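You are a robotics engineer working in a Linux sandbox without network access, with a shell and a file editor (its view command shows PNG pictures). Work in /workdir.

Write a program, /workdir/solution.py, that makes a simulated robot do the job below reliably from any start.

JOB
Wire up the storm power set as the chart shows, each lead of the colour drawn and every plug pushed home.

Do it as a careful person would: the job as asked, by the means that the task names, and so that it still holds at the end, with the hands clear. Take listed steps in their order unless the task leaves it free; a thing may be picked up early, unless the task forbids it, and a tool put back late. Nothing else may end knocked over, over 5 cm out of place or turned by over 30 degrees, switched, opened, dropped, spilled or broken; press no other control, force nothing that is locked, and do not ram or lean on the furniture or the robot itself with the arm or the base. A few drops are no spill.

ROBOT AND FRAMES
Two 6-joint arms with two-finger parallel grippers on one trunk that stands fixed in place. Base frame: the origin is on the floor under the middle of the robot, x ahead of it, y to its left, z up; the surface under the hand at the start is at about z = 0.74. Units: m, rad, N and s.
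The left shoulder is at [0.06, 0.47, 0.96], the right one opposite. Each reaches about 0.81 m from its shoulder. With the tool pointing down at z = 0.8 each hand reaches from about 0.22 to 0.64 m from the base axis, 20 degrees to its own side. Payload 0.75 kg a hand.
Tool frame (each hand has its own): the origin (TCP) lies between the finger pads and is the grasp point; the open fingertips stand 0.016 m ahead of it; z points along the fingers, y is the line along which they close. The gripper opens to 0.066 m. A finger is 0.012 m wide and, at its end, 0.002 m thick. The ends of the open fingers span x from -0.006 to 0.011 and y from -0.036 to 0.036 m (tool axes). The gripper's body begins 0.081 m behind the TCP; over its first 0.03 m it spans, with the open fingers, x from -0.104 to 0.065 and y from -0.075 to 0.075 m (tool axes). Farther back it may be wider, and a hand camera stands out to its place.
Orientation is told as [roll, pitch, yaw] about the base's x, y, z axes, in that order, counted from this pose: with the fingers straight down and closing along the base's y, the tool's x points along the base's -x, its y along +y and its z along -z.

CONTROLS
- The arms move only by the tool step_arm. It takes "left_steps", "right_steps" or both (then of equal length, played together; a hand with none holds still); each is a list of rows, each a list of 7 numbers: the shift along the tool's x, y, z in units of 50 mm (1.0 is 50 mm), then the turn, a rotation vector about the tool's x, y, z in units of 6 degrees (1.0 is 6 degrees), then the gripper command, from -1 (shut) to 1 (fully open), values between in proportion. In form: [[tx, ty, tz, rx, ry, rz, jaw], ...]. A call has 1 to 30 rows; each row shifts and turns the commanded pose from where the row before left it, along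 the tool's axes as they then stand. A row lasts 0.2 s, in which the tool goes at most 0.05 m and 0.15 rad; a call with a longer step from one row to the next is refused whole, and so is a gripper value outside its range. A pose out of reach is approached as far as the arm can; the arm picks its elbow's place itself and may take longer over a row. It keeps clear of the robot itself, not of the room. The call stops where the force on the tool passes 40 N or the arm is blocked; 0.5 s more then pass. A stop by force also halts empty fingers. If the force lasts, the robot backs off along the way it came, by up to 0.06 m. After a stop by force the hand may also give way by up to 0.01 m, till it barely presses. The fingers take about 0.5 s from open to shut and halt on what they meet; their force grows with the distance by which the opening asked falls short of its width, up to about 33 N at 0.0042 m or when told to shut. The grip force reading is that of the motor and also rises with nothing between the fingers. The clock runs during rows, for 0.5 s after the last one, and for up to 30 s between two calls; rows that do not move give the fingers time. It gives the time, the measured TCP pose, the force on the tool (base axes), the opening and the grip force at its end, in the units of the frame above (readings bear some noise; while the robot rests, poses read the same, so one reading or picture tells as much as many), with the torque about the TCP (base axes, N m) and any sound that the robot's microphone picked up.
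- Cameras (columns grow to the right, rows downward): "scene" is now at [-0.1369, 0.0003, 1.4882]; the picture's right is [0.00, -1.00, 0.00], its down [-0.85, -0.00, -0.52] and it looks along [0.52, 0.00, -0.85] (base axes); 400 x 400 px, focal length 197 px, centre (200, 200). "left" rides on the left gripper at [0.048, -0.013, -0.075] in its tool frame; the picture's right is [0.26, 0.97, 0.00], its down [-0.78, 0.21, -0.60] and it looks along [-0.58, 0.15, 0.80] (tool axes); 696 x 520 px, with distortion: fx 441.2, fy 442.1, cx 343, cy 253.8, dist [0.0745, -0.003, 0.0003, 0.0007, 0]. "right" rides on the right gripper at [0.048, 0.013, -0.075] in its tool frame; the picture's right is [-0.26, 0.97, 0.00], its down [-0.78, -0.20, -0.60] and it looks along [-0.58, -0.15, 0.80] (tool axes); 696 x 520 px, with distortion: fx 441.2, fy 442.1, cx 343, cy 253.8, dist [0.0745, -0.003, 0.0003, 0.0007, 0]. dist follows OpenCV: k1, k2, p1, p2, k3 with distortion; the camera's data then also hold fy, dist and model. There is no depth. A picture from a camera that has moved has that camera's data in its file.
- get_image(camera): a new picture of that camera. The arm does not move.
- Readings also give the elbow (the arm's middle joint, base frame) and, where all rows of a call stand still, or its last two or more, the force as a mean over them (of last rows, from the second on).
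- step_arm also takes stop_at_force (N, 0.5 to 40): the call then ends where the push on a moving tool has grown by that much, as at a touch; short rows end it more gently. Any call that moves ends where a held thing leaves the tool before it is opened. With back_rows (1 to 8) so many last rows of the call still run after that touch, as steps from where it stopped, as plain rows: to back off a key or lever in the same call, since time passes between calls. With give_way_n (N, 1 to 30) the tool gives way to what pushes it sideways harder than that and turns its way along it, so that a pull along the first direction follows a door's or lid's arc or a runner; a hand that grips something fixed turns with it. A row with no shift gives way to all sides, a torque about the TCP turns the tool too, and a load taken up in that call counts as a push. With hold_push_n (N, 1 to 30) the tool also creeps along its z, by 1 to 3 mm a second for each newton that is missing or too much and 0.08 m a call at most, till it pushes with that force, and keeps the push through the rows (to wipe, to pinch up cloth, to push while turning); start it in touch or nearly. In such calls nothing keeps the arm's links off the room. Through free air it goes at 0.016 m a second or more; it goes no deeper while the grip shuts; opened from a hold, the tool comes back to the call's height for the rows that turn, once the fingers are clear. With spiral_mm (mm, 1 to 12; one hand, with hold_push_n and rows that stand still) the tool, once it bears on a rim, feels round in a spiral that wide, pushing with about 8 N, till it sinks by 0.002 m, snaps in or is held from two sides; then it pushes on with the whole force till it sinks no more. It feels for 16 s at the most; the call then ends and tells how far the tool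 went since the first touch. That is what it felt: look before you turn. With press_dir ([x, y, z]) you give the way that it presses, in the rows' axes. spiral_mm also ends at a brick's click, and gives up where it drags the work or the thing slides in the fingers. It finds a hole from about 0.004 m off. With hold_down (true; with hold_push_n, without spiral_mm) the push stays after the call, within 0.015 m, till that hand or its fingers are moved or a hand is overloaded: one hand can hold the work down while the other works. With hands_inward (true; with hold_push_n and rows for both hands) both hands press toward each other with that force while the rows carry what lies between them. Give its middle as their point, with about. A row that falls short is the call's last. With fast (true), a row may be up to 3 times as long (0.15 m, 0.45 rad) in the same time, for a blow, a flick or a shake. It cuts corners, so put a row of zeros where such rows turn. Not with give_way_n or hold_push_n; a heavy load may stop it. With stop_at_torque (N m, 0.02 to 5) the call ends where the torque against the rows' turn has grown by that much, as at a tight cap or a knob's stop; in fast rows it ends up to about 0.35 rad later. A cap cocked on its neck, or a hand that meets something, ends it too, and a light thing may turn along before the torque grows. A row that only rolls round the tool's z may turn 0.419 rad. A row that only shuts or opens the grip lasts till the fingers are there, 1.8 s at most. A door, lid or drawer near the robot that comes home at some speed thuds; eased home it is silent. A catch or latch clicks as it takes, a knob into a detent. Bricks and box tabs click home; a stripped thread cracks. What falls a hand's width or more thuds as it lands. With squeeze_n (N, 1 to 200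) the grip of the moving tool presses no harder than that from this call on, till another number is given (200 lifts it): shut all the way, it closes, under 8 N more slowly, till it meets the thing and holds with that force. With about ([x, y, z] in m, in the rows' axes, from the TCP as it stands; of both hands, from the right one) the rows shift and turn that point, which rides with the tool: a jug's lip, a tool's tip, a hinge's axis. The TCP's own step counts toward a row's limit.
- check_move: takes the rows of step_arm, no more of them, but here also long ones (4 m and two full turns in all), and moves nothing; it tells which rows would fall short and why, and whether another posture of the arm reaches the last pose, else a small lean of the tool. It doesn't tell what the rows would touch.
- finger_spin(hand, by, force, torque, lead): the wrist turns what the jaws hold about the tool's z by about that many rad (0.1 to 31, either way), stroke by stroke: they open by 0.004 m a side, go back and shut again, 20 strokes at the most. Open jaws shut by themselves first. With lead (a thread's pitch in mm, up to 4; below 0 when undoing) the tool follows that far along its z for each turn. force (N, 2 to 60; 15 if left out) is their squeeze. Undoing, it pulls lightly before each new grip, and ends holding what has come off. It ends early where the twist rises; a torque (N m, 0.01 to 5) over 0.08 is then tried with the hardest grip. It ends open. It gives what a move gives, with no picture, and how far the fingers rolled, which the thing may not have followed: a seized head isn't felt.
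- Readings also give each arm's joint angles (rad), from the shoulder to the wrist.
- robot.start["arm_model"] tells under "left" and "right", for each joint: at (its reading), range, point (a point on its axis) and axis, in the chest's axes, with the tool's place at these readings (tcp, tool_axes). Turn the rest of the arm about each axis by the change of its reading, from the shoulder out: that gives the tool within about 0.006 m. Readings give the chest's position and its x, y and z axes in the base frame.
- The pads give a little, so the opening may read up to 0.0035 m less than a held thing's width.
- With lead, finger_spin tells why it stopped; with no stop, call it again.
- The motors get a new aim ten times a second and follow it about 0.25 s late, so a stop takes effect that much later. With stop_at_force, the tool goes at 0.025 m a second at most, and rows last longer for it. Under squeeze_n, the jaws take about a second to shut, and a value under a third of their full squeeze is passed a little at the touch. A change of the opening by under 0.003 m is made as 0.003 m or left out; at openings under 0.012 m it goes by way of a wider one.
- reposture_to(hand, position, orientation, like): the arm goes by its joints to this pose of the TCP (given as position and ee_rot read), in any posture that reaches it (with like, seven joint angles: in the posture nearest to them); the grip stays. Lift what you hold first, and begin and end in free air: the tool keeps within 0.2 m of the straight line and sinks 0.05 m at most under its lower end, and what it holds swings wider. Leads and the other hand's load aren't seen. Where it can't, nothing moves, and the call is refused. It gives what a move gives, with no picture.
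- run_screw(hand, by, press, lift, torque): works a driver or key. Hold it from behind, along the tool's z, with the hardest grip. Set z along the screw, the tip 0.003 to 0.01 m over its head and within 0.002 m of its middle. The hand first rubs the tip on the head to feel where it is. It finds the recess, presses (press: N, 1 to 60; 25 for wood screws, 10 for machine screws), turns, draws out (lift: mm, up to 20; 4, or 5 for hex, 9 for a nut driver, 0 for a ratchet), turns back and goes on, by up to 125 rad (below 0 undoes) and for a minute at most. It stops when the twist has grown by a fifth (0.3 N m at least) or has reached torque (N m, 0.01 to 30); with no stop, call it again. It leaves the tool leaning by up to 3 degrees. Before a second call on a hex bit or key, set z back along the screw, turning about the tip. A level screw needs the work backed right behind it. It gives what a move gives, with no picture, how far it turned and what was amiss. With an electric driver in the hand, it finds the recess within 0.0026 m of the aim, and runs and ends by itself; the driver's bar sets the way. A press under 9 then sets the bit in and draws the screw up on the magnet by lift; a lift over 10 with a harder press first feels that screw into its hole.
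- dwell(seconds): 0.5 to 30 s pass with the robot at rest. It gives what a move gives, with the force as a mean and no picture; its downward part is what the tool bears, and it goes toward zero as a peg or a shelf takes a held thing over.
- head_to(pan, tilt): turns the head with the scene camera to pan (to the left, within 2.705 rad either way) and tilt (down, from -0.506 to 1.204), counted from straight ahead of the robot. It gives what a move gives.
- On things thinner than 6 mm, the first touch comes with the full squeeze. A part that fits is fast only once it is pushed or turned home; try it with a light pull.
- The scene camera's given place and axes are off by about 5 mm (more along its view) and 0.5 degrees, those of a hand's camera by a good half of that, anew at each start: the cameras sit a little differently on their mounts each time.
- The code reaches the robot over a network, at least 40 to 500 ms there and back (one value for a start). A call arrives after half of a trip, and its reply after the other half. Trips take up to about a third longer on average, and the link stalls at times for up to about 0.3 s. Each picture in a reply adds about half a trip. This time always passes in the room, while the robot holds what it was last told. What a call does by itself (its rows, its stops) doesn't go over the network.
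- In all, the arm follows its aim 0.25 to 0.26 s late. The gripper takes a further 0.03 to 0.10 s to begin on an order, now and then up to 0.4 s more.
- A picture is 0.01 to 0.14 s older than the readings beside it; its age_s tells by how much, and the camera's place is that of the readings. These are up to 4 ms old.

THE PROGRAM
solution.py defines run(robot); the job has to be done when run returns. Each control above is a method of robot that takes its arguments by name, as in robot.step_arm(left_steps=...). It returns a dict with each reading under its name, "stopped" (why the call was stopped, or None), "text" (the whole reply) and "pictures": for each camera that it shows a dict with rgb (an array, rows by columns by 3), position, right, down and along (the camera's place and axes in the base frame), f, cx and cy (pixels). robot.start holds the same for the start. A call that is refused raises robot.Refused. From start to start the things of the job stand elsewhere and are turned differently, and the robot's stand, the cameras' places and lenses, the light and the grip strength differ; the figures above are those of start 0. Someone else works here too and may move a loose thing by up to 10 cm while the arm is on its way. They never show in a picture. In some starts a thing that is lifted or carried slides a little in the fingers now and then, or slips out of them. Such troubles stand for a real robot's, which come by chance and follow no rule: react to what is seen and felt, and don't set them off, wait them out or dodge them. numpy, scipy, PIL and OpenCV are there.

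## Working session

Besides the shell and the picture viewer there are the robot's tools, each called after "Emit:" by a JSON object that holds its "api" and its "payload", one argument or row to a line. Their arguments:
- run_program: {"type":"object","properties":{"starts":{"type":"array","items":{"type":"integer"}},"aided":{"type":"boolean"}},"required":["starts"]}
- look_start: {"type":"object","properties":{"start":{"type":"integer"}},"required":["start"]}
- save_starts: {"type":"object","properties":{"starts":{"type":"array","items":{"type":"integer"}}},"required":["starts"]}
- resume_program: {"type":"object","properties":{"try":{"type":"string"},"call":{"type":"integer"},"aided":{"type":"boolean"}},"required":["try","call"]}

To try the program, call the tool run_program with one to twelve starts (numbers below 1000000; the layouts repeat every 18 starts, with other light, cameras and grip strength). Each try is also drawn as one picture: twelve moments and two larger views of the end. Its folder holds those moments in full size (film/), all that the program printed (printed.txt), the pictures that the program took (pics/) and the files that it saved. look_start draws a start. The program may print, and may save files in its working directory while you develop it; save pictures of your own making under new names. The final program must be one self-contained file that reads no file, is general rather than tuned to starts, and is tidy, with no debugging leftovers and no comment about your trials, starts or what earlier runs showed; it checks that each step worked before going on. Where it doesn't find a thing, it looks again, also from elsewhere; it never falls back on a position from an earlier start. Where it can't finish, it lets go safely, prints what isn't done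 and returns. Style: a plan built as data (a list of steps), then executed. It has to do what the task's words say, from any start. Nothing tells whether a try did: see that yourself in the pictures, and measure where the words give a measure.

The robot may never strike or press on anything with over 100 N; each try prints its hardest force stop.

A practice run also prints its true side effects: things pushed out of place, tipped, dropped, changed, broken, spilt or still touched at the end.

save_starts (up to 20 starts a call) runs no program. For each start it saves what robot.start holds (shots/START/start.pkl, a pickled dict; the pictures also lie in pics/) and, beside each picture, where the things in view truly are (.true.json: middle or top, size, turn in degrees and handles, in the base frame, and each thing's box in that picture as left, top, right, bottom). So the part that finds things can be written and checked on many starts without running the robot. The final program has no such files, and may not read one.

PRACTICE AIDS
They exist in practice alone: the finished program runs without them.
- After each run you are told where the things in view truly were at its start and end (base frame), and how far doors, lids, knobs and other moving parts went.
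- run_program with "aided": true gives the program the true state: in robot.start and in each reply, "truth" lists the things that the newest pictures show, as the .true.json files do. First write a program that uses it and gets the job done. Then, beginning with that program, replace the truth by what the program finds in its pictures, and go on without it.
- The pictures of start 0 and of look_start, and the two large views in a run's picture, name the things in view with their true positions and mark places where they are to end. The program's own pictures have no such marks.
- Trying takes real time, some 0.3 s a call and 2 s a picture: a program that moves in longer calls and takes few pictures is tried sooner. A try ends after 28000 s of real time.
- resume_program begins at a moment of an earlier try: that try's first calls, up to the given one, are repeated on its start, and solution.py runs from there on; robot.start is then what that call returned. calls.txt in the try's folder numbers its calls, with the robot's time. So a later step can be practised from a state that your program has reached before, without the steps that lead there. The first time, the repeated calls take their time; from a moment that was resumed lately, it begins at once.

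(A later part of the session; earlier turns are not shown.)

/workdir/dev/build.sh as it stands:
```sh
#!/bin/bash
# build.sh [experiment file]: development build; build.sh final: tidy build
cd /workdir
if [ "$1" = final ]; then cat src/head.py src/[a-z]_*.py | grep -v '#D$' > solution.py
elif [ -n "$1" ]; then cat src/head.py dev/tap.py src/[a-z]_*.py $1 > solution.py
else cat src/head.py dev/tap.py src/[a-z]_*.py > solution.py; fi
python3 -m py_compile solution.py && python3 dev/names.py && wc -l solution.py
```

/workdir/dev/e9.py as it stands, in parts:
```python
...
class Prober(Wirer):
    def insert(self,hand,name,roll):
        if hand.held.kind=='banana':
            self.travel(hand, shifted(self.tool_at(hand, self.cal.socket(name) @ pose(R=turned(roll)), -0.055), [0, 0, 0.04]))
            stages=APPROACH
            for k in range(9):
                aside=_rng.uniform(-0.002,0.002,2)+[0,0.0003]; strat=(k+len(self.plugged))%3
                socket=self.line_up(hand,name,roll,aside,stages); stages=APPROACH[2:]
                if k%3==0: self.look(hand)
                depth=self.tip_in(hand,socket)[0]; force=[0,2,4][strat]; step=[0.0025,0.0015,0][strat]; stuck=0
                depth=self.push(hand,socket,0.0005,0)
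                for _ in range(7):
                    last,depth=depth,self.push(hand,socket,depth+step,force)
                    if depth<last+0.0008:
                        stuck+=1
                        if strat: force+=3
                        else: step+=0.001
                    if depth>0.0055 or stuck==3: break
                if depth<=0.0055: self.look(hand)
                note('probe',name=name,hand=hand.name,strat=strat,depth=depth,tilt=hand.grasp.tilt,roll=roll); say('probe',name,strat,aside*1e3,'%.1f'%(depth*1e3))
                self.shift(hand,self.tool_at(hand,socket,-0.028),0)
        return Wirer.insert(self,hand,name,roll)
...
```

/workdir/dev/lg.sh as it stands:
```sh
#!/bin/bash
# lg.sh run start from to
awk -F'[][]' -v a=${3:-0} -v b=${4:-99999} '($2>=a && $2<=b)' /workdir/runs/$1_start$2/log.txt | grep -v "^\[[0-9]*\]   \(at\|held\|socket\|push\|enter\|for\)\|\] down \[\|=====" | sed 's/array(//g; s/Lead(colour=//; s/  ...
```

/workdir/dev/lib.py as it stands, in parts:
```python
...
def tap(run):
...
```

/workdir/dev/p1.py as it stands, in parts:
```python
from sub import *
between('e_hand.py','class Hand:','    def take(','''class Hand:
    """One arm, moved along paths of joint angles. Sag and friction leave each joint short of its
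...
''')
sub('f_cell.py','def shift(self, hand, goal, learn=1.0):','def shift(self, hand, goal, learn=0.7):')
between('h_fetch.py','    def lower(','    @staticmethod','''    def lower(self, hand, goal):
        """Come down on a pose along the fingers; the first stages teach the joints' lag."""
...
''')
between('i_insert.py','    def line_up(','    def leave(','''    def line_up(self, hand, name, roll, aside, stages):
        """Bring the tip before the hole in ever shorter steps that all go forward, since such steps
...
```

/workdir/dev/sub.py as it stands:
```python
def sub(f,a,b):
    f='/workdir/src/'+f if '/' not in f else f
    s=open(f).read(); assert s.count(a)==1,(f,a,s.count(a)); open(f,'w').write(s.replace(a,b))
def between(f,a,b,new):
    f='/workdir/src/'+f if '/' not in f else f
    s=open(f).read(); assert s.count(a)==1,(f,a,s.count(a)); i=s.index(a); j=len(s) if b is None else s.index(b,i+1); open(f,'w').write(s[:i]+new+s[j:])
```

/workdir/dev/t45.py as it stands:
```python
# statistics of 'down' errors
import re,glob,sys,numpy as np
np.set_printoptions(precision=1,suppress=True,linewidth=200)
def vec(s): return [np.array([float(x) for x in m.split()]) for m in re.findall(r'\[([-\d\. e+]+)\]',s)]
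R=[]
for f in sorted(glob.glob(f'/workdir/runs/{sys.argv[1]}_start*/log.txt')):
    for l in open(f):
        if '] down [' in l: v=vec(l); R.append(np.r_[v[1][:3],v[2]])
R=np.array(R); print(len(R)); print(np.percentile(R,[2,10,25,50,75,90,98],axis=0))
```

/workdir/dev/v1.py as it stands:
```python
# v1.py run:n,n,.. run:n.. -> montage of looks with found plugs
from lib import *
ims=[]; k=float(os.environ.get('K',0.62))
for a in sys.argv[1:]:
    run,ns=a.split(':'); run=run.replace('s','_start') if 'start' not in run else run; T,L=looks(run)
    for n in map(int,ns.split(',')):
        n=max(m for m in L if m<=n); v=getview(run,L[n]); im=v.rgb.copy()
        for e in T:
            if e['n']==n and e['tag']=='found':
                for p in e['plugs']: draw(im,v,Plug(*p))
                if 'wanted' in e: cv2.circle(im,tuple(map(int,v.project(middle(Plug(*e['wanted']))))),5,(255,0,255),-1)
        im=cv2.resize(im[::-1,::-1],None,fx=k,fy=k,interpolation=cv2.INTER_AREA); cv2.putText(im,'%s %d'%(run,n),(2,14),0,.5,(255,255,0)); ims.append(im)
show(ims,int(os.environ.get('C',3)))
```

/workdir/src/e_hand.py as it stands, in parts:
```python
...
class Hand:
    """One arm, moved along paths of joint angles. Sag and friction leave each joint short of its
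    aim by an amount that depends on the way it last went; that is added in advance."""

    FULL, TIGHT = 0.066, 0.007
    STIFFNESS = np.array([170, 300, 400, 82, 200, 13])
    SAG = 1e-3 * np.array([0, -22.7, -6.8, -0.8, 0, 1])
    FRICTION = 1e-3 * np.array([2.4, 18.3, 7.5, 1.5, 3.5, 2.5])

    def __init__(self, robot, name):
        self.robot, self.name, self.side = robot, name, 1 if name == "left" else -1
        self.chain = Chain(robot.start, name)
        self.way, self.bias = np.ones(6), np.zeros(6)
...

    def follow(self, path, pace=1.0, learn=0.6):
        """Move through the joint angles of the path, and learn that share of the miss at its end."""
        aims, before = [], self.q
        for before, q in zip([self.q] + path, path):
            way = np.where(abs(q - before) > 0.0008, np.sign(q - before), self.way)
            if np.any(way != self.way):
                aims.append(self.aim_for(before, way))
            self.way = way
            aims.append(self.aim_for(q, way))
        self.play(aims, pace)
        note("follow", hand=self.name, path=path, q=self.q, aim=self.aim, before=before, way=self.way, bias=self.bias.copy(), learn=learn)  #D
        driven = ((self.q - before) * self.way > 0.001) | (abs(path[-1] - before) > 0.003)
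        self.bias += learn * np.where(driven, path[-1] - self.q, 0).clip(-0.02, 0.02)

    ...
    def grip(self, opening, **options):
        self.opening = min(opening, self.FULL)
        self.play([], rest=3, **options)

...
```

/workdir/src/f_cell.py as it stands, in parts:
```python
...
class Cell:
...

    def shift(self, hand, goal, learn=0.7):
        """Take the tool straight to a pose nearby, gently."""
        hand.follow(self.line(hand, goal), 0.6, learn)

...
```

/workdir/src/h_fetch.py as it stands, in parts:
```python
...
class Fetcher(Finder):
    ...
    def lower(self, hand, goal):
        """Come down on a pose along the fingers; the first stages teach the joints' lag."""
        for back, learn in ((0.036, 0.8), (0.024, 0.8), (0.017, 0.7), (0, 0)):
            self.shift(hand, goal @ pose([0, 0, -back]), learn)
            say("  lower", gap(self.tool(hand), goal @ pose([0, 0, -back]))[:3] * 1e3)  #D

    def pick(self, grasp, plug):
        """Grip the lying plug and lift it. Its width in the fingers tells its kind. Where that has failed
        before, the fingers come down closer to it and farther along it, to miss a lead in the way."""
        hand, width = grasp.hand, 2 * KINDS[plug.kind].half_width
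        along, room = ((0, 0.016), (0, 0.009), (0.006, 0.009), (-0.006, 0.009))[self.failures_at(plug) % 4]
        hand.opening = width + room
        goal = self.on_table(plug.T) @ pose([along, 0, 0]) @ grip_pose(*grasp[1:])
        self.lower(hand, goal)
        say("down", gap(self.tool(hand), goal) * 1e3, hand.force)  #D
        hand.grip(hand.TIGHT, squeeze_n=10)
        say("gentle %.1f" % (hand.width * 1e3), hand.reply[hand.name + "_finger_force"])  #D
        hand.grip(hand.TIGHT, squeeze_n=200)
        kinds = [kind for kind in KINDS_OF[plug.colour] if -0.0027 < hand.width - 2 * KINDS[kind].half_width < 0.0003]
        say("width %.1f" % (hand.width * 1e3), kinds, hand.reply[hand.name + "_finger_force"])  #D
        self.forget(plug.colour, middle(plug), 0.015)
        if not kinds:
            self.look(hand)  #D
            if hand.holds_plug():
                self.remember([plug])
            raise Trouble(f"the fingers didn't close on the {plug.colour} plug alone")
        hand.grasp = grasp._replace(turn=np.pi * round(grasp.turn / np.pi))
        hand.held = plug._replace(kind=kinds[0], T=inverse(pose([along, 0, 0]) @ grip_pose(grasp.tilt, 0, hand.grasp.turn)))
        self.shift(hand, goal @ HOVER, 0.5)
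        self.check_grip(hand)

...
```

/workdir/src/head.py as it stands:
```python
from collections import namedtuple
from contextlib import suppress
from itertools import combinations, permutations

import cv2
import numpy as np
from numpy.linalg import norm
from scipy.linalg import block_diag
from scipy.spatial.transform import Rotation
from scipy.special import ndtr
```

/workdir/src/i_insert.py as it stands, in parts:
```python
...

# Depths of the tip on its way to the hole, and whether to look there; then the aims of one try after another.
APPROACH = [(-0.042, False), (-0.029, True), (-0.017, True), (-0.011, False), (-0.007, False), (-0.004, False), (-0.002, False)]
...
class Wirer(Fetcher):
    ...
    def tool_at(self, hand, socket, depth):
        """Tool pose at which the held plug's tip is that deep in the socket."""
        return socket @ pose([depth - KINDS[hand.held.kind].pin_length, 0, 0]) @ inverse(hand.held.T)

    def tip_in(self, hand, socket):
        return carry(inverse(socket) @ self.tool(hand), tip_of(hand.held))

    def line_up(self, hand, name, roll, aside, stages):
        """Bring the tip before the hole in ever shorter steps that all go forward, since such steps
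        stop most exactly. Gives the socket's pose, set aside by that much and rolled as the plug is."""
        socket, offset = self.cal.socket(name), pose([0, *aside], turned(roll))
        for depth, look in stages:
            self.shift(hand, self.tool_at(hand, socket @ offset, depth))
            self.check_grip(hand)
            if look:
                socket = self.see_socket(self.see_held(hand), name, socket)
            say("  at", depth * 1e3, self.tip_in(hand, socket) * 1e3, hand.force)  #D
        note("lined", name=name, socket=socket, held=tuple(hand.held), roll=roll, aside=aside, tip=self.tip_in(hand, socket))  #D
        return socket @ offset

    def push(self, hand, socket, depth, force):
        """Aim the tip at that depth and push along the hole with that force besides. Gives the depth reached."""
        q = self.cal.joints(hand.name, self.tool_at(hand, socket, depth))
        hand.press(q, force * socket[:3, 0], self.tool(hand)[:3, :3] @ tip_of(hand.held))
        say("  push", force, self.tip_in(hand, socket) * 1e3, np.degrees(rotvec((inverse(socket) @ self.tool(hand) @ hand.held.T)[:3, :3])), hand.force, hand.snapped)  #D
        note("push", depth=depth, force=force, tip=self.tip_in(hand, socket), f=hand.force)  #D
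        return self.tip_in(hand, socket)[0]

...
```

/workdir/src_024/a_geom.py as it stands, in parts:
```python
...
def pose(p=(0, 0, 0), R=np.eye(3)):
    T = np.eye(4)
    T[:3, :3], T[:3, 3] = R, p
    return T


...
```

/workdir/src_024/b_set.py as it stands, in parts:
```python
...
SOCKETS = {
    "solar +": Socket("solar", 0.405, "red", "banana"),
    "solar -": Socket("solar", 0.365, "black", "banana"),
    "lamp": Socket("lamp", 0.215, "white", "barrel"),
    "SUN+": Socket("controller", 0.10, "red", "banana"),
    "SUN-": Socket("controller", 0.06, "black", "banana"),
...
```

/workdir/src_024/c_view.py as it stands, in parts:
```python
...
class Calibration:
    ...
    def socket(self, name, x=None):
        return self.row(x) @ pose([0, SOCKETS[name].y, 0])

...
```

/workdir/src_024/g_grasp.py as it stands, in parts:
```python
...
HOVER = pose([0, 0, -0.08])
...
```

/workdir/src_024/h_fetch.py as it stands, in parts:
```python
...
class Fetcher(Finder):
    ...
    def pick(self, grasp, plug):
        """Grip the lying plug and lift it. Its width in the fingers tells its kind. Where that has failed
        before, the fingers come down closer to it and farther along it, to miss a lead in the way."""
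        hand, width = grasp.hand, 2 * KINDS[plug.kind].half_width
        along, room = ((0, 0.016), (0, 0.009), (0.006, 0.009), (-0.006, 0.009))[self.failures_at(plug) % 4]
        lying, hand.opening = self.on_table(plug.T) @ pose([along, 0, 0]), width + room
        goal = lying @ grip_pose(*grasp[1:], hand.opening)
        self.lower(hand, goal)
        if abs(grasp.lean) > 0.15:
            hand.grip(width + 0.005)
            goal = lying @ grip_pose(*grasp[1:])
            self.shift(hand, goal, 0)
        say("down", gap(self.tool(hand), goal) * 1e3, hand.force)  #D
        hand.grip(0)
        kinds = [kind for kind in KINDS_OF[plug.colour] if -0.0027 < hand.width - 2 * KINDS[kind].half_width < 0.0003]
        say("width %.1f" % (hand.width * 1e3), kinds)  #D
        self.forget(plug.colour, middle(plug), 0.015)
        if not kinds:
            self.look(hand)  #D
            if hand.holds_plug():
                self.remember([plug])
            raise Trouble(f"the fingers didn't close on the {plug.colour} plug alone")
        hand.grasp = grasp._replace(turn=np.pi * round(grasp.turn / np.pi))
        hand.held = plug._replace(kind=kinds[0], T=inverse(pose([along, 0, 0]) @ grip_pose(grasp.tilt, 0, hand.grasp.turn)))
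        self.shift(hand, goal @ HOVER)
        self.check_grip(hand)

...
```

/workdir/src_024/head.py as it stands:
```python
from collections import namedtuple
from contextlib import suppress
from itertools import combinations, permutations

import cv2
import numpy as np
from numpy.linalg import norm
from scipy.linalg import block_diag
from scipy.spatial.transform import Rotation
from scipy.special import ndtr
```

```bash
cd /workdir/dev; cat > p2.py <<'E'
from sub import *
sub('e_hand.py','FULL, TIGHT = 0.066, 0.007','FULL, TIGHT = 0.066, 0.005')
sub('h_fetch.py','hand.grip(hand.TIGHT, squeeze_n=10)','hand.grip(0.009, squeeze_n=10)')
between('i_insert.py','# Depths of the tip','ASIDES','''# The tip's way to the hole: depth, share of the miss that is learnt, whether to look; then the aims of the tries.
APPROACH = [(-0.042, 0.8, False), (-0.029, 0.6, True), (-0.017, 0.5, True), (-0.01, 0.4, False), (-0.004, 0.4, False)]
''')
sub('i_insert.py','''        for depth, look in stages:
            self.shift(hand, self.tool_at(hand, socket @ offset, depth))''','''        for depth, learn, look in stages:
            self.shift(hand, self.tool_at(hand, socket @ offset, depth), learn)''')
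sub('h_fetch.py','((0.036, 0.8), (0.024, 0.8), (0.017, 0.7), (0, 0))','((0.036, 0.8), (0.025, 0.6), (0.017, 0.5), (0, 0))')
sub('f_cell.py','def shift(self, hand, goal, learn=0.7):','def shift(self, hand, goal, learn=0.5):')
sub('e_hand.py','learn=0.6','learn=0.5')
sub('h_fetch.py','self.shift(hand, goal @ HOVER, 0.5)','self.shift(hand, goal @ HOVER)')
between('/workdir/dev/e9.py','                depth=self.tip_in','                if depth<=0.0055','''                force=[3,2,4][strat]; step=[0.0015,0.0015,0][strat]; stuck=0; S=socket; fix=np.zeros(2)
                depth=self.push(hand,socket,0.0005,0)
                for _ in range(12):
                    last,depth=depth,self.push(hand,S,depth+step,force)
                    if depth<last+0.0008:
                        stuck+=1
                        if strat or depth>0.0022: force+=3
                        else:
                            a=1.05*(stuck-2)+1.57; want=(stuck>1)*0.0015*np.array([np.cos(a),np.sin(a)]); now=self.tip_in(hand,socket)[1:]
                            fix=0.5*fix+0.6*(globals().get('_w',np.zeros(2))*(stuck>1)-now); globals()['_w']=want; S=socket@pose([0,*(want+fix.clip(-0.0015,0.0015))])
                    if depth>0.0055 or stuck==(3 if strat else 8) or force>10: break
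''')
E
python3 p2.py; cd ..; dev/build.sh dev/e9.py
```

```text
1624 solution.py
```

Emit:
{"api": "run_program", "payload": {
  "starts": [0,1,3,12,6,10],
  "aided": true
}}

```text
start 0: the program ran to its end; ended at 720 s after 517 calls; force stops 0; side effects: st lead red2 b is still touched; picture: runs/028_start0/film.png
truly, at the start (base frame, m): red lead middle [0.294, 0.379, 0.742]; red plug middle [0.364, 0.257, 0.746], turned -160.0 degrees; red plug middle [0.319, 0.241, 0.746], turned -160.0 degrees; green lead middle [0.433, -0.106, 0.746]; green plug middle [0.434, 0.009, 0.746], turned -13.0 degrees; green plug middle [0.481, -0.002, 0.746], turned -13.0 degrees; black lead middle [0.476, 0.289, 0.742]; black plug middle [0.473, 0.145, 0.746], turned 159.0 degrees; black plug middle [0.428, 0.163, 0.746], turned 159.0 degrees; red lead middle [0.52, -0.404, 0.742]; red plug middle [0.479, -0.285, 0.746], turned 30.0 degrees; red plug middle [0.521, -0.26, 0.746], turned 30.0 degrees; white lead middle [0.4, -0.034, 0.742]; white plug middle [0.463, -0.133, 0.746], turned -159.0 degrees; white plug middle [0.418, -0.15, 0.746], turned -160.0 degrees; black lead middle [0.352, -0.366, 0.742]
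truly, at the end (base frame, m): red lead middle [0.303, 0.37, 0.742]; red plug middle [0.319, 0.241, 0.746], turned -160.0 degrees; green lead middle [0.433, -0.106, 0.746]; black lead middle [0.427, 0.215, 0.763]; black plug middle [0.534, 0.06, 0.78], turned -90.0 degrees; red lead middle [0.422, -0.204, 0.758]; red plug middle [0.526, -0.365, 0.78], turned -90.0 degrees; white lead middle [0.4, -0.034, 0.742]; white plug middle [0.418, -0.15, 0.746], turned -160.0 degrees; black lead middle [0.352, -0.365, 0.742]; black plug middle [0.303, -0.234, 0.746], turned 11.0 degrees; black plug middle [0.351, -0.223, 0.746], turned 9.0 degrees

start 1: the program ran to its end; ended at 721 s after 484 calls; force stops 0; side effects: st lead black1 b is still touched; picture: runs/028_start1/film.png
truly, at the start (base frame, m): red lead middle [0.257, 0.387, 0.742]; red plug middle [0.326, 0.264, 0.746], turned -161.0 degrees; red plug middle [0.28, 0.249, 0.746], turned -161.0 degrees; green lead middle [0.297, -0.097, 0.742]; green plug middle [0.336, 0.014, 0.746], turned -7.0 degrees; black lead middle [0.393, 0.376, 0.742]; black plug middle [0.419, 0.238, 0.746], turned -179.0 degrees; black plug middle [0.371, 0.237, 0.746], turned -179.0 degrees; red lead middle [0.398, -0.321, 0.742]; red plug middle [0.391, -0.182, 0.746], turned -7.0 degrees; red plug middle [0.438, -0.187, 0.746], turned -7.0 degrees; white lead middle [0.454, 0.128, 0.742]; white plug middle [0.444, 0.009, 0.746], turned 158.0 degrees; white plug middle [0.399, 0.027, 0.746], turned 158.0 degrees; black lead middle [0.239, -0.284, 0.742]; wiring chart middle [0.724, -0.111, 0.918], turned -75.0 degrees
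truly, at the end (base frame, m): red lead middle [0.257, 0.387, 0.742]; red plug middle [0.326, 0.264, 0.746], turned -161.0 degrees; red plug middle [0.28, 0.249, 0.746], turned -161.0 degrees; green lead middle [0.297, -0.097, 0.742]; black lead middle [0.341, 0.397, 0.75]; black plug middle [0.372, 0.255, 0.747], turned -158.0 degrees; red lead middle [0.378, -0.215, 0.76]; red plug middle [0.484, -0.06, 0.78], turned -90.0 degrees; red plug middle [0.484, -0.365, 0.78], turned -90.0 degrees; white lead middle [0.454, 0.128, 0.742]; white plug middle [0.444, 0.009, 0.746], turned 158.0 degrees; white plug middle [0.399, 0.027, 0.746], turned 158.0 degrees; black lead middle [0.239, -0.284, 0.742]

start 3: the program ran to its end; ended at 720 s after 526 calls; force stops 0; side effects: st lead red1 b is still touched; picture: runs/028_start3/film.png
truly, at the start (base frame, m): red lead middle [0.242, 0.313, 0.742]; red plug middle [0.297, 0.185, 0.746], turned -167.0 degrees; red plug middle [0.25, 0.174, 0.746], turned -167.0 degrees; green lead middle [0.286, -0.044, 0.742]; black lead middle [0.331, 0.303, 0.742]; black plug middle [0.39, 0.175, 0.746], turned -165.0 degrees; black plug middle [0.343, 0.163, 0.746], turned -165.0 degrees; red lead middle [0.461, -0.455, 0.742]; red plug middle [0.46, -0.312, 0.746], turned 29.0 degrees; white lead middle [0.404, -0.037, 0.742]; white plug middle [0.449, -0.146, 0.746], turned -169.0 degrees; white plug middle [0.402, -0.154, 0.746], turned -169.0 degrees; black lead middle [0.328, -0.44, 0.742]; black plug middle [0.289, -0.306, 0.746], turned 6.0 degrees; black plug middle [0.337, -0.3, 0.746], turned 6.0 degrees; wiring chart middle [0.723, 0.01, 0.918], turned -97.0 degrees
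truly, at the end (base frame, m): red lead middle [0.368, 0.205, 0.758]; red plug middle [0.473, 0.05, 0.78], turned -90.0 degrees; green lead middle [0.286, -0.044, 0.742]; green plug middle [0.24, 0.064, 0.746], turned 11.0 degrees; black lead middle [0.331, 0.303, 0.742]; red lead middle [0.461, -0.455, 0.742]; red plug middle [0.418, -0.335, 0.746], turned 29.0 degrees; red plug middle [0.46, -0.312, 0.746], turned 29.0 degrees; white lead middle [0.404, -0.037, 0.742]; black lead middle [0.373, -0.303, 0.758]; wiring chart middle [0.723, 0.01, 0.918], turned -97.0 degrees

start 12: the program ran to its end; ended at 722 s after 474 calls; force stops 0; side effects: st lead red2 a is still touched; picture: runs/028_start12/film.png
truly, at the start (base frame, m): red lead middle [0.288, 0.216, 0.742]; red plug middle [0.343, 0.087, 0.746], turned -167.0 degrees; green lead middle [0.365, -0.155, 0.742]; green plug middle [0.358, -0.038, 0.746], turned 15.0 degrees; black lead middle [0.367, 0.248, 0.742]; black plug middle [0.461, 0.144, 0.746], turned -147.0 degrees; black plug middle [0.421, 0.118, 0.746], turned -148.0 degrees; red lead middle [0.435, -0.474, 0.742]; red plug middle [0.409, -0.336, 0.746], turned 1.0 degrees; red plug middle [0.457, -0.335, 0.746], turned 1.0 degrees; white lead middle [0.436, -0.106, 0.742]; white plug middle [0.482, -0.214, 0.746], turned -169.0 degrees; white plug middle [0.435, -0.223, 0.746], turned -169.0 degrees; black lead middle [0.306, -0.394, 0.742]; black plug middle [0.291, -0.255, 0.746], turned -4.0 degrees; black plug middle [0.339, -0.258, 0.746], turned -4.0 degrees
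truly, at the end (base frame, m): red lead middle [0.278, 0.213, 0.742]; green lead middle [0.365, -0.155, 0.742]; black lead middle [0.424, 0.112, 0.757]; black plug middle [0.534, -0.04, 0.78], turned -90.0 degrees; red lead middle [0.395, -0.322, 0.77]; red plug middle [0.465, -0.16, 0.821], turned -90.0 degrees; white lead middle [0.436, -0.106, 0.742]; white plug middle [0.482, -0.214, 0.746], turned -169.0 degrees; white plug middle [0.435, -0.223, 0.746], turned -169.0 degrees; black lead middle [0.306, -0.394, 0.742]; wiring chart middle [0.768, -0.068, 0.918], turned -94.0 degrees

start 6: the program ran to its end; ended at 721 s after 440 calls; force stops 0; side effects: none; picture: runs/028_start6/film.png
truly, at the start (base frame, m): red lead middle [0.252, 0.21, 0.743]; red plug middle [0.294, 0.075, 0.747], turned -174.0 degrees; red plug middle [0.244, 0.072, 0.746], turned -172.0 degrees; green lead middle [0.303, -0.244, 0.758]; green plug middle [0.372, -0.155, 0.746], turned -3.0 degrees; black lead middle [0.306, 0.139, 0.742]; black plug middle [0.395, 0.03, 0.746], turned -150.0 degrees; black plug middle [0.353, 0.007, 0.746], turned -151.0 degrees; red lead middle [0.437, -0.495, 0.742]; red plug middle [0.408, -0.355, 0.746], turned 33.0 degrees; white lead middle [0.438, -0.145, 0.742]; black lead middle [0.267, -0.452, 0.742]; black plug middle [0.265, -0.312, 0.746], turned -9.0 degrees; wiring chart middle [0.771, -0.17, 0.918], turned -87.0 degrees
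truly, at the end (base frame, m): red lead middle [0.374, 0.103, 0.757]; red plug middle [0.484, -0.05, 0.78], turned -91.0 degrees; green lead middle [0.303, -0.244, 0.758]; green plug middle [0.324, -0.153, 0.746], turned -3.0 degrees; black lead middle [0.304, 0.137, 0.742]; red lead middle [0.437, -0.495, 0.742]; red plug middle [0.367, -0.381, 0.746], turned 33.0 degrees; red plug middle [0.408, -0.355, 0.746], turned 33.0 degrees; white lead middle [0.438, -0.145, 0.742]; white plug middle [0.382, -0.247, 0.746], turned 163.0 degrees; black lead middle [0.267, -0.452, 0.742]; black plug middle [0.312, -0.32, 0.746], turned -9.0 degrees

start 10: the program ran to its end; ended at 721 s after 574 calls; force stops 0; side effects: st lead black2 a is still touched; picture: runs/028_start10/film.png
truly, at the start (base frame, m): red lead middle [0.321, 0.278, 0.743]; red plug middle [0.295, 0.143, 0.746], turned 168.0 degrees; red plug middle [0.253, 0.155, 0.746], turned 159.0 degrees; green lead middle [0.325, -0.072, 0.742]; green plug middle [0.266, 0.029, 0.746], turned 19.0 degrees; green plug middle [0.311, 0.045, 0.746], turned 19.0 degrees; black lead middle [0.373, 0.226, 0.743]; black plug middle [0.414, 0.094, 0.746], turned -173.0 degrees; black plug middle [0.368, 0.085, 0.747], turned -175.0 degrees; red lead middle [0.361, -0.386, 0.743]; red plug middle [0.406, -0.254, 0.746], turned -26.0 degrees; red plug middle [0.449, -0.276, 0.746], turned -28.0 degrees; white lead middle [0.366, 0.021, 0.743]; white plug middle [0.388, -0.095, 0.746], turned 179.0 degrees; white plug middle [0.339, -0.093, 0.747], turned 179.0 degrees; black lead middle [0.28, -0.498, 0.743]
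truly, at the end (base frame, m): red lead middle [0.377, 0.16, 0.759]; red plug middle [0.484, 0.0, 0.78], turned -90.0 degrees; green lead middle [0.325, -0.072, 0.742]; black lead middle [0.384, 0.21, 0.744]; red lead middle [0.389, -0.424, 0.743]; red plug middle [0.442, -0.298, 0.746], turned -16.0 degrees; white lead middle [0.366, 0.021, 0.743]; white plug middle [0.339, -0.093, 0.747], turned 179.0 degrees; black lead middle [0.369, -0.363, 0.755]; black plug middle [0.47, -0.2, 0.781], turned -90.0 degrees; wiring chart middle [0.748, -0.161, 0.918], turned -76.0 degrees
```

```bash
cd /workdir/dev; cat > t54.py <<'E'
from lib import *
P=[]
for f in sorted(glob.glob('/workdir/runs/028_start*')):
    run=os.path.basename(f); T=tap(run); cur=None
    for e in T:
        if e['tag']=='lined': cur=dict(run=run,n=e['n'],aside=np.array(e['aside']),tip4=e['tip'],push=[],held=e['held'])
        if e['tag']=='push' and cur: cur['push'].append(e)
        if e['tag']=='probe': cur.update({k:e[k] for k in('name','hand','strat','depth','tilt','roll')}); P.append(cur); cur=None
pickle.dump(P,open('probes.pkl','wb'))
im=np.full((2*330,4*330,3),255,'uint8')
def dot(k,yz,c,filled):
    u=(int(165+330*(k%4)-yz[0]*1e3*42),int(165+330*(k//4)-yz[1]*1e3*42)); cv2.circle(im,u,4,c,-1 if filled else 1)
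for k in range(8):
    for r in(1,2,3): cv2.circle(im,(165+330*(k%4),165+330*(k//4)),42*r,(200,200,200))
for p in P:
    at=p['push'][0]['tip'][1:]+p['aside']; at4=p['tip4'][1:]; ok=p['depth']>0.0055; c=(0,0,220) if SOCKETS[p['name']].colour=='red' else (0,0,0)
    dot(p['strat'],at,c,ok); dot(4+(p['hand']=='right')+2*(SOCKETS[p['name']].colour=='red'),at,c,ok) if p['strat'] else None
    if ok and p['strat']: dot(3,p['push'][-1]['tip'][1:]+p['aside'],c,p['hand']=='right')
cv2.imwrite('/workdir/v/a.png',im)
for s in range(3): print(s,np.mean([p['depth']>0.0055 for p in P if p['strat']==s]),len(P))
G={}
for p in P: G.setdefault((p['run'][9:],p['name'],p['hand'][0],p['tilt'],p['roll']),[]).append(p)
for k,ps in G.items():
    ins=np.array([p['push'][-1]['tip'][1:]+p['aside'] for p in ps if p['depth']>0.0055 and p['strat']]).reshape(-1,2)*1e3
    print(k,''.join('o' if p['depth']>0.0055 else '.' for p in ps),'in',ins.mean(0) if len(ins) else '',ins.std(0) if len(ins) else '','stuck x',np.array([p['depth'] for p in ps if p['depth']<0.0055])*1e3)
E
rm -f ../v/a.png; python3 t54.py; grep -h "gentle\|width" ../runs/028_start*/log.txt | head -6; grep -h "TROUBLE\|HEARD\|FAILED" ../runs/028_start*/log.txt | cut -c1-150
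```

```text
0 0.6071428571428571 167
1 0.5535714285714286 167
2 0.6 167
('0', 'solar -', 'l', 0.2, 0) o..oo.... in [0.11 0.68] [0. 0.] stuck x [ 0.9   0.45  0.53 -0.73  0.89  3.42]
('0', 'SUN-', 'l', 0.35, 0) o..o.oooo in [-0.09  1.08] [0.15 0.3 ] stuck x [-0.01  4.05  1.83]
('0', 'BAT+', 'r', 0.12, 0.15) o.oooo... in [0.02 1.21] [0.12 0.48] stuck x [ 0.06  2.34 -0.49 -0.28]
('0', 'battery +', 'r', 0.43, 0) .o in [0.11 1.46] [0. 0.] stuck x [-1.4]
('1', 'battery +', 'r', 0.27, 0) ..oo.oooo in [0.14 0.78] [0.08 0.19] stuck x [5.36 0.47 0.67]
('1', 'BAT+', 'r', 0.35, 0) oo.oo.... in [0.04 0.3 ] [0.13 0.07] stuck x [3.63 2.18 1.71 3.67 5.19]
('1', 'solar -', 'l', 0.35, 0) o..ooo.oo in [0.08 0.34] [0.08 0.18] stuck x [1.77 4.72 2.5 ]
('10', 'solar +', 'l', 0.35, 0) ...o.oo.o in [-0.33  0.61] [0.34 0.2 ] stuck x [-0.01  0.19  1.87  1.45  4.09]
('10', 'SUN+', 'l', 0.35, 0) .ooo.o... in [-0.1   1.03] [0.2  0.03] stuck x [ 4.41 -0.3  -0.67  0.78  1.32]
('10', 'battery -', 'r', 0.27, 0) oooooooo. in [-0.14  0.27] [0.14 0.26] stuck x [4.23]
('10', 'BAT-', 'r', 0.27, 0) .ooo.oooo in [0.04 0.04] [0.16 0.36] stuck x [2.37 3.18]
('12', 'solar -', 'l', 0.35, 0) ooooooooo in [0.32 0.1 ] [0.23 0.28] stuck x []
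('12', 'SUN-', 'l', 0.35, -0.45) ..o.o.ooo in [0.73 0.87] [0.39 0.25] stuck x [ 0.74  3.82 -0.11 -0.65]
('12', 'battery +', 'r', 0.35, 0) .o..ooo.. in [0.41 1.24] [0.03 0.12] stuck x [3.78 0.72 0.51 0.53 0.8 ]
('3', 'battery -', 'r', 0.27, 0) .oo.ooo.. in [-0.13  0.61] [0.08 0.61] stuck x [ 0.62  1.19  1.11 -0.68]
('3', 'BAT-', 'r', 0.35, 0) o.oo...oo in [0.14 0.11] [0.18 0.71] stuck x [2.28 4.53 5.24 1.57]
('3', 'solar +', 'l', 0.27, 0) .o..o.o.. in [0.66 0.63] [0. 0.] stuck x [ 1.4   5.17  1.72  0.66  0.86 -0.04]
('3', 'SUN+', 'l', 0.35, 0) ooo in [0.35 0.18] [0.15 0.12] stuck x []
('6', 'solar +', 'l', 0.35, 0) ..o...oo. in [-0.23  1.21] [0.12 0.22] stuck x [ 0.22  0.81  0.55 -0.73  4.57 -0.24]
('6', 'SUN+', 'l', 0.35, -0.3) o.ooo.ooo in [-0.07  0.87] [0.52 0.42] stuck x [0.41 0.25]
[49] gentle 12.3 10.1
[50] width 11.9 ['banana'] 30.3
[190] gentle 12.3 9.6
[191] width 11.9 ['banana'] 30.3
[329] gentle 15.0 7.8
[330] width 14.1 [] 27.7
[181] TROUBLE the black plug isn't where it was
[331] TROUBLE the fingers didn't close on the red plug alone
[183] TROUBLE the red plug isn't where it was
[461] TROUBLE the red plug isn't where it was
[357] TROUBLE no loose black plug in sight
[387] TROUBLE no loose black plug in sight
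[417] TROUBLE no loose black plug in sight
```

View /workdir/v/a.png

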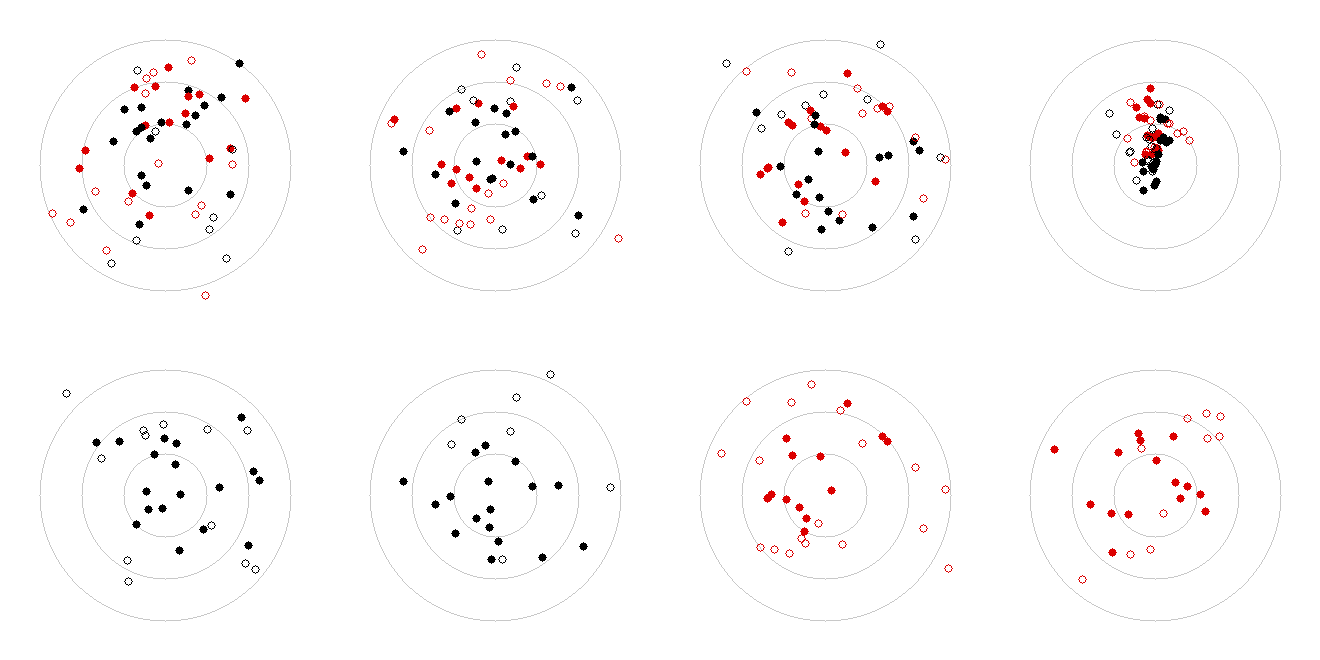

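```bash
cd /workdir/dev; cat > t39.py <<'E'
# insertion table
import re,sys,glob,numpy as np
np.set_printoptions(precision=1,suppress=True,linewidth=200)
def vec(s): return [np.array([float(x) for x in m.split()]) for m in re.findall(r'\[([-\d\. e+]+)\]',s)]
for f in sorted(glob.glob(f'/workdir/runs/{sys.argv[1]}_start*/log.txt')):
    st=f.split('start')[1].split('/')[0]; k=0; cur=None; out=[]
    for l in open(f):
        n=int(l[1:l.index(']')]); l=l[l.index(']')+1:]
        if l.startswith('   for'): name=l.split('for ')[1].split(' cost')[0]; roll=l.split('roll ')[1].strip(); k=0
        if l.startswith(' near'): hand=l.split()[1][0]; tilt=vec(l)[0][0]
        if l.startswith('   held'): hs=l.split()[1]; ss='-'
        if l.startswith('   socket'): ss=l.split()[1]
        if l.startswith('   enter'): k+=1; cur=[st,n,name,hand,tilt,roll,k,hs,ss,vec(l)[0][1:],[]]
        if cur and l.startswith('   push'): cur[-1].append((l.split()[1],vec(l)[0][0]))
        if cur and (l.startswith('   seated') or 'MISSED' in l or 'TROUBLE' in l):
            res='ok' if 'seated' in l else 'MISS' if 'MISS' in l else 'TROUBLE'
            if len(sys.argv)>2 and (res!='ok' or sys.argv[2]=='all'): print(*cur[:-1],' '.join('%s:%.0f'%p for p in cur[-1]),res)
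            out.append(res[0] if k>1 else ' '+res[0]); cur=None
    print('==',st,''.join(out))
E
python3 t39.py 028 all | cut -c1-170; ./lg.sh 028 6 322 360; grep -c . ../runs/028_start6/log.txt;  rm -f ../v/a.png; K=0.55 C=3 python3 v1.py 028s6:33,35,37,329,331 028s0:331
```

```text
0 167 solar - l 0.2 0.00 1 0.76 0.96 [ 1.7 -1.3] 2:-2 2:1 2:3 2:6 2:9 2:11 10:12 17:15 ok
0 307 SUN- l 0.35 0.00 1 0.75 0.95 [ 0.4 -0.3] 2:-1 2:2 2:3 2:5 2:8 2:10 2:10 5:11 10:11 17:16 ok
0 463 BAT+ r 0.12 0.15 1 0.86 0.96 [ 0.8 -0.7] 2:-1 2:1 2:2 2:4 2:5 2:5 5:9 5:11 10:11 17:16 ok
== 0  o o o
1 168 battery + r 0.27 0.00 1 0.79 0.95 [-0.7 -0.3] 2:-0 2:2 2:4 2:6 2:9 2:11 10:11 17:12 23:16 ok
1 319 BAT+ r 0.35 0.00 1 0.82 0.96 [-0.9 -0.1] 2:-1 2:2 2:4 2:6 2:9 2:11 10:11 17:12 23:17 ok
1 461 solar - l 0.35 0.00 1 0.77 0.97 [ 0.5 -0.2] 2:-1 2:2 2:4 2:6 2:8 2:11 10:12 17:13 23:15 28:17 ok
== 1  o o o
10 167 solar + l 0.35 0.00 1 0.79 0.93 [-0.5 -1. ] 2:1 2:3 2:8 2:10 2:11 10:12 17:13 23:15 ok
10 304 SUN+ l 0.35 0.00 1 0.80 0.92 [0.6 0.1] 2:0 2:2 2:3 2:4 2:5 5:8 5:10 5:11 10:11 17:15 ok
10 440 battery - r 0.27 0.00 1 0.70 0.90 [ 1.4 -1.3] 2:-4 2:-2 2:-1 5:2 5:3 5:6 5:10 5:11 10:11 17:12 23:16 ok
== 10  o o o
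12 157 solar - l 0.35 0.00 1 0.77 0.97 [ 0.2 -0.5] 2:-0 2:3 2:5 2:7 2:10 2:12 10:13 17:14 23:17 ok
12 296 SUN- l 0.35 -0.45 1 0.76 0.91 [ 0.  -0.1] 2:-0 2:2 2:4 2:6 2:9 2:10 2:10 5:11 10:12 17:12 23:12 28:16 ok
12 443 battery + r 0.35 0.00 1 0.80 0.98 [-0.2 -0.5] 2:-1 2:0 2:2 2:3 5:6 5:8 5:10 5:10 8:11 10:11 17:12 23:15 ok
== 12  o o o
3 165 battery - r 0.27 0.00 1 0.67 0.98 [0.6 0.2] 2:0 2:2 2:3 2:7 2:9 2:10 2:10 5:10 8:11 10:11 17:14 ok
3 308 BAT- r 0.35 0.00 1 0.66 0.93 [0.1 0.1] 2:-1 2:1 2:3 2:4 5:7 5:9 5:9 8:10 11:10 14:11 10:11 17:11 23:12 28:12 32:14 36:14 40:14 44:17 ok
3 458 solar + l 0.27 0.00 1 0.80 0.94 [ 0.5 -0.7] 2:-0 2:2 2:3 5:8 5:10 5:11 10:12 17:14 23:16 ok
== 3  o o o
6 174 solar + l 0.35 0.00 1 0.81 0.97 [-0.6 -0.8] 2:-1 2:2 2:3 5:4 5:9 5:10 5:11 10:11 17:15 ok
6 312 SUN+ l 0.35 -0.30 1 0.80 0.98 [-0.7 -0.3] 2:-0 2:2 2:3 5:4 5:8 5:9 5:10 8:11 10:11 17:15 ok
== 6  o o
[326] seated SUN+ ('0.63', [-1.14, 1.8 , 1.46]), [-4., 1., 0.]))
[326] ##### connect ['black', ends=('BAT-', 'battery -'))] 440.5
[329] search ('BAT-', 'battery -') 0 0 []
[331] search ('BAT-', 'battery -') 0 0.15 []
[333] search ('BAT-', 'battery -') 0 -0.15 []
[335] search ('BAT-', 'battery -') 0 0.3 []
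[337] search ('BAT-', 'battery -') 0 -0.3 []
[339] search ('BAT-', 'battery -') 0.7 0 []
[341] search ('BAT-', 'battery -') 0.7 0.15 []
[343] search ('BAT-', 'battery -') 0.7 -0.15 []
[345] search ('BAT-', 'battery -') 0.7 0.3 []
[347] search ('BAT-', 'battery -') 0.7 -0.3 []
[349] search ('BAT-', 'battery -') -0.7 0 []
[351] search ('BAT-', 'battery -') -0.7 0.15 []
[353] search ('BAT-', 'battery -') -0.7 -0.15 []
[355] search ('BAT-', 'battery -') -0.7 0.3 []
[357] search ('BAT-', 'battery -') -0.7 -0.3 []
[357] TROUBLE no loose black plug in sight
[359] search ('BAT-', 'battery -') 0 0 []
358
```

View /workdir/v/a.png

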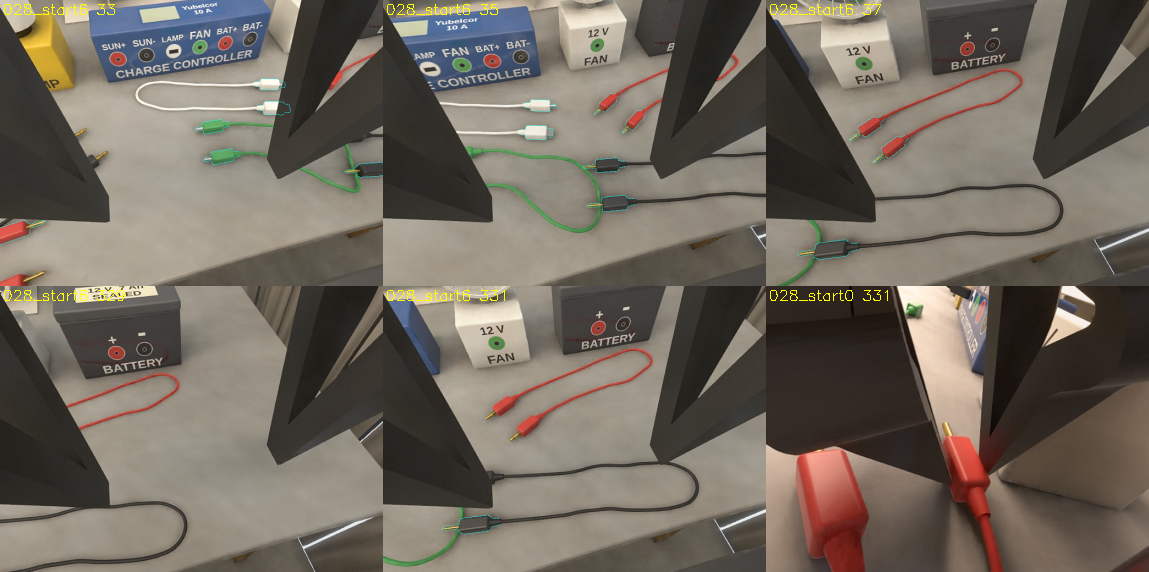

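```bash
cd /workdir; awk -F'[][]' '($2>=305 && $2<=332)' runs/028_start3/log.txt | sed 's/  */ /g' | cut -c1-120; grep -h "push.*True" runs/028_start*/log.txt | sed 's/  */ /g' | cut -c1-100 | head -8;  grep -h seated runs/028_start*/log.txt | sed 's/array(//g; s/  */ /g' | cut -c1-100; python3 dev/t45.py 028
```

```text
[306] held 0.66 [-0.26 -0.45 -0.04] [-2.36 -0.16 1.26] w 11.9
[306] socket 0.93 [-0.5 -0.26 0.54] [0.38 0.07 0.17]
[306] at -17.0 [-16.89 -0.01 -1.75] [-4.3 -4.6 0.8]
[307] at -10.0 [-10.77 0.14 -0.73] [-4.9 -5.8 1. ]
[308] at -4.0 [-4.5 0.08 0.49] [-5.5 -5.4 0.1]
[308] enter [-4.5 0.08 0.09] [0. 0.]
[309] push 2 [-1.21 -0.9 1.43] [ 0.29 -0.1 -0.37] [-5.07 -4.39 0.59] False
[310] push 2 [ 1.2 -0.56 0.15] [ 0.19 -0.1 -0.18] [-5.6 -4.08 0.48] False
[311] push 2 [ 2.81 0.22 -0.27] [ 0.23 -0.04 0.02] [-6.31 -4.05 -0.16] False
[312] push 2 [ 3.78 0.29 -0.31] [ 0.13 0.01 -0.13] [-7.01 -4.83 0.89] False
[313] push 5 [ 6.57 0.45 -0.14] [-0.13 0.07 0.4 ] [-9.65 -3.2 0.8 ] False
[314] push 5 [ 9.11 0.37 -0.45] [-0.08 -0.05 0.13] [-11.11 -3.77 0.92] False
[315] push 5 [ 9.44 0.5 -0.52] [-0.13 0.18 -0.11] [-14.72 -6.24 2.83] False
[316] push 8 [ 9.86 0.57 -0.52] [-0.24 0.47 -0.14] [-17.17 -5.9 3.19] False
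[317] push 11 [10.04 0.67 -0.6 ] [-0.24 0.59 -0.02] [-19.92 -6.28 2.24] False
[318] push 14 [10.65 0.35 -0.57] [-0.35 0.54 -0.29] [-21.69 -4.13 2.51] False
[319] push 10 [10.77 0.37 -0.63] [-0.24 0.48 -0.42] [-16.35 -1.71 4.21] False
[320] push 17 [10.96 0.48 -0.62] [-0.35 0.47 -0.24] [-20.81 -2.65 2.1 ] False
[321] push 23 [11.9 0.48 -0.83] [-0.24 0.36 -0.14] [-24.66 -2. 1.34] False
[322] push 28 [12.3 0.48 -0.83] [-0.24 0.36 -0.14] [-26.5 -0.09 -0.24] False
[323] push 32 [13.84 0.22 -0.59] [-0.07 0.18 -0.25] [-26.97 0.81 -2.59] False
[324] push 36 [14.39 0.23 -0.61] [-0.12 0.07 -0.1 ] [-29.84 0.13 -3.98] False
[325] push 40 [14.49 0.39 -0.8 ] [-0.02 0.07 -0.07] [-30.62 1.8 -4.75] False
[326] push 44 [16.66 0.31 0.12] [-0.12 -0.23 0.29] [-32.63 0.49 -4.53] True
[330] seated BAT- ('0.42', array([-0.17, 1.33, 6.04]), array([-5., -5., 2.]))
[330] ##### connect [Lead(colour='red', ends=('SUN+', 'solar +'))] 467.1
[330] choose [('0.96 0.3', 'banana', array([-200., 233.]), 'solar +'), ('0.95 1.0', 'banana', array([-247., 222.]), 'SUN
[330] ===== solar +
[175] push 17 [15.22 -0.02 0.25] [-0.19 -0.23 0.04] [-15.94 0.22 0.2 ] True
[203] push 0 [0.73 0.55 0.74] [ 0.04 -0.15 -0.12] [-7.88 8.31 0.7 ] True
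[204] push 2 [3.21 0.67 0.64] [0.19 0.09 0.06] [-9.43 7.5 0.37] True
[205] push 2 [4.62 0.65 0.77] [0.31 0.09 0.22] [-10.12 8.07 1.16] True
[206] push 2 [5.3 0.66 0.76] [0.41 0.15 0.38] [-13.09 10.58 2.33] True
[207] push 5 [6.96 0.78 0.72] [0.3 0.16 0.16] [-11.51 7.18 1.42] True
[213] push 0 [-0.47 -0.27 -0.58] [0.05 0.16 0.1 ] [-8.06 8.33 1.09] True
[214] push 4 [-0.31 -0.18 -0.52] [0.15 0.27 0.2 ] [-10.67 6.04 1.43] True
[179] seated solar - ('0.61', [ 0.26, -0.46, -0. ]), [-0., -1., 1.]))
[321] seated SUN- ('0.49', [-1.04, -0.51, 8. ]), [ 3., -6., 1.]))
[477] seated BAT+ ('0.73', [-0.12, -0.44, 0.25]), [9., 2., 0.]))
[181] seated battery + ('0.72', [-0.22, 0.43, -0.94]), [0., 1., 0.]))
[332] seated BAT+ ('0.71', [0.44, 0.17, 1.13]), [0., 1., 0.]))
[475] seated solar - ('0.58', [ 0.65, 0.2 , -0.25]), [ 1., -0., 1.]))
[179] seated solar + ('0.69', [0.6 , 0.13, 0.66]), [-1., -0., 0.]))
[318] seated SUN+ ('0.72', [-0.28, -0.16, 0.4 ]), [-2., -3., 0.]))
[455] seated battery - ('0.53', [1.35, 1.27, 0.5 ]), [-1., -1., -1.]))
[170] seated solar - ('0.56', [ 1.65, 0.39, -1.46]), [-0., -1., -0.]))
[312] seated SUN- ('0.49', [-0.13, 2.13, 6.66]), [-23., -7., 1.]))
[459] seated battery + ('0.71', [ 0.17, -0.25, 1.83]), [ 1., -1., 0.]))
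[180] seated battery - ('0.53', [-0.15, 0.47, 1.44]), [-2., -2., -0.]))
[330] seated BAT- ('0.42', [-0.17, 1.33, 6.04]), [-5., -5., 2.]))
[471] seated solar + ('0.56', [-0.97, 1.17, 5.6 ]), [ 4., -5., 0.]))
[187] seated solar + ('0.69', [-0.59, 0.64, 1.2 ]), [-1., 0., 0.]))
[326] seated SUN+ ('0.63', [-1.14, 1.8 , 1.46]), [-4., 1., 0.]))
23
[[-0.9 -1.1 -0.  -6.8 -6.   1.7]
 [-0.2 -0.8  0.4 -6.6 -4.7  2.3]
 [ 0.  -0.4  0.7 -5.3 -2.5  3. ]
 [ 0.3 -0.   1.1 -3.8  2.8  5.2]
 [ 1.   0.9  1.7 -2.8  5.   8.1]
 [ 1.6  1.6  2.3 -0.9  5.9 12.8]
 [ 2.   2.1  3.   0.6 10.2 16.9]]
```

```bash
cd /workdir; grep -h "inspect " runs/024_start{3,10}/log.txt | sed 's/array(//g; s/  */ /g' | cut -c1-90 | grep -v "###" | head -30; cd dev; rm -f ../v/a.png; N=$(grep "inspect " ../runs/024_start10/log.txt | grep -v '###' | awk -F'[][]' '{print $2}' | uniq | tr '\n' ',' | sed 's/,$//'); K=0.62 C=3 python3 v1.py 024s10:$N
```

```text
[487] inspect battery + ('0.71', [-0.55, 0.3 , 1.04]), [0., 0., 0.]))
[487] inspect battery - ('0.38', [-3.47, 2.82, 9.92]), [-2., -7., 2.]))
[489] inspect fan ('0.64', [ 1. , 2.19, -1.67]), [5., 2., 4.]))
[491] inspect FAN ('0.59', [-0.36, 1.23, 0.38]), [ 4., -1., 2.]))
[491] inspect BAT+ ('0.69', [-1.62, 0.48, 0.92]), [-0., -0., 1.]))
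[491] inspect BAT- ('0.46', [-3. , 3.76, 8.47]), [-8., -9., 4.]))
[494] inspect solar + ('0.55', [-4.06, -1.49, 8.16]), [ 5., -6., -2.]))
[494] inspect solar - ('0.35', [-0.68, 0.96, 4.03]), [-2., -6., -0.]))
[496] inspect lamp ('0.86', [-1. , 0.53, -0.31]), [-5., 1., -1.]))
[498] inspect SUN+ ('0.66', [-0.57, 0.44, 1.15]), [-7., -1., -1.]))
[498] inspect SUN- ('0.46', [-0.44, 1.3 , 6.43]), [ 1., -6., 0.]))
[498] inspect LAMP ('0.81', [-0.59, 0.95, 0.99]), [ 5., -0., -1.]))
[723] inspect battery + ('0.73', [-1.19, 1.24, 1.8 ]), [ 1., 1., -0.]))
[723] inspect battery - ('0.37', [0.42, 0.76, 5.89]), [-8., -4., -2.]))
[725] inspect fan ('0.29', [ 3.93, -0.07, 2.77]), [30., 6., 12.]))
[727] inspect FAN ('0.67', [-0.85, 1.24, -0.18]), [ 6., -2., 2.]))
[727] inspect BAT+ ('0.72', [-1.68, 0.47, 1.39]), [ 0., -0., 1.]))
[727] inspect BAT- ('0.53', [-3.86, 4.28, 9.37]), [-9., -9., 4.]))
[730] inspect solar + ('0.65', [-0.34, -0.87, 0.47]), [-5., -0., 0.]))
[730] inspect solar - ('0.38', [ 1.44, -0.26, 4.48]), [-2., -6., 1.]))
[732] inspect lamp ('0.87', [-0.73, -0.22, -0.4 ]), [-5., -1., 0.]))
[734] inspect SUN+ ('0.72', [-2.16, -0.21, 1.06]), [0., 2., 0.]))
[734] inspect SUN- ('0.44', [ 1.34, -1.18, -1.63]), [-10., -2., -2.]))
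[734] inspect LAMP ('0.77', [-2.16, 0.39, 1.52]), [ 3., 0., -0.]))
```

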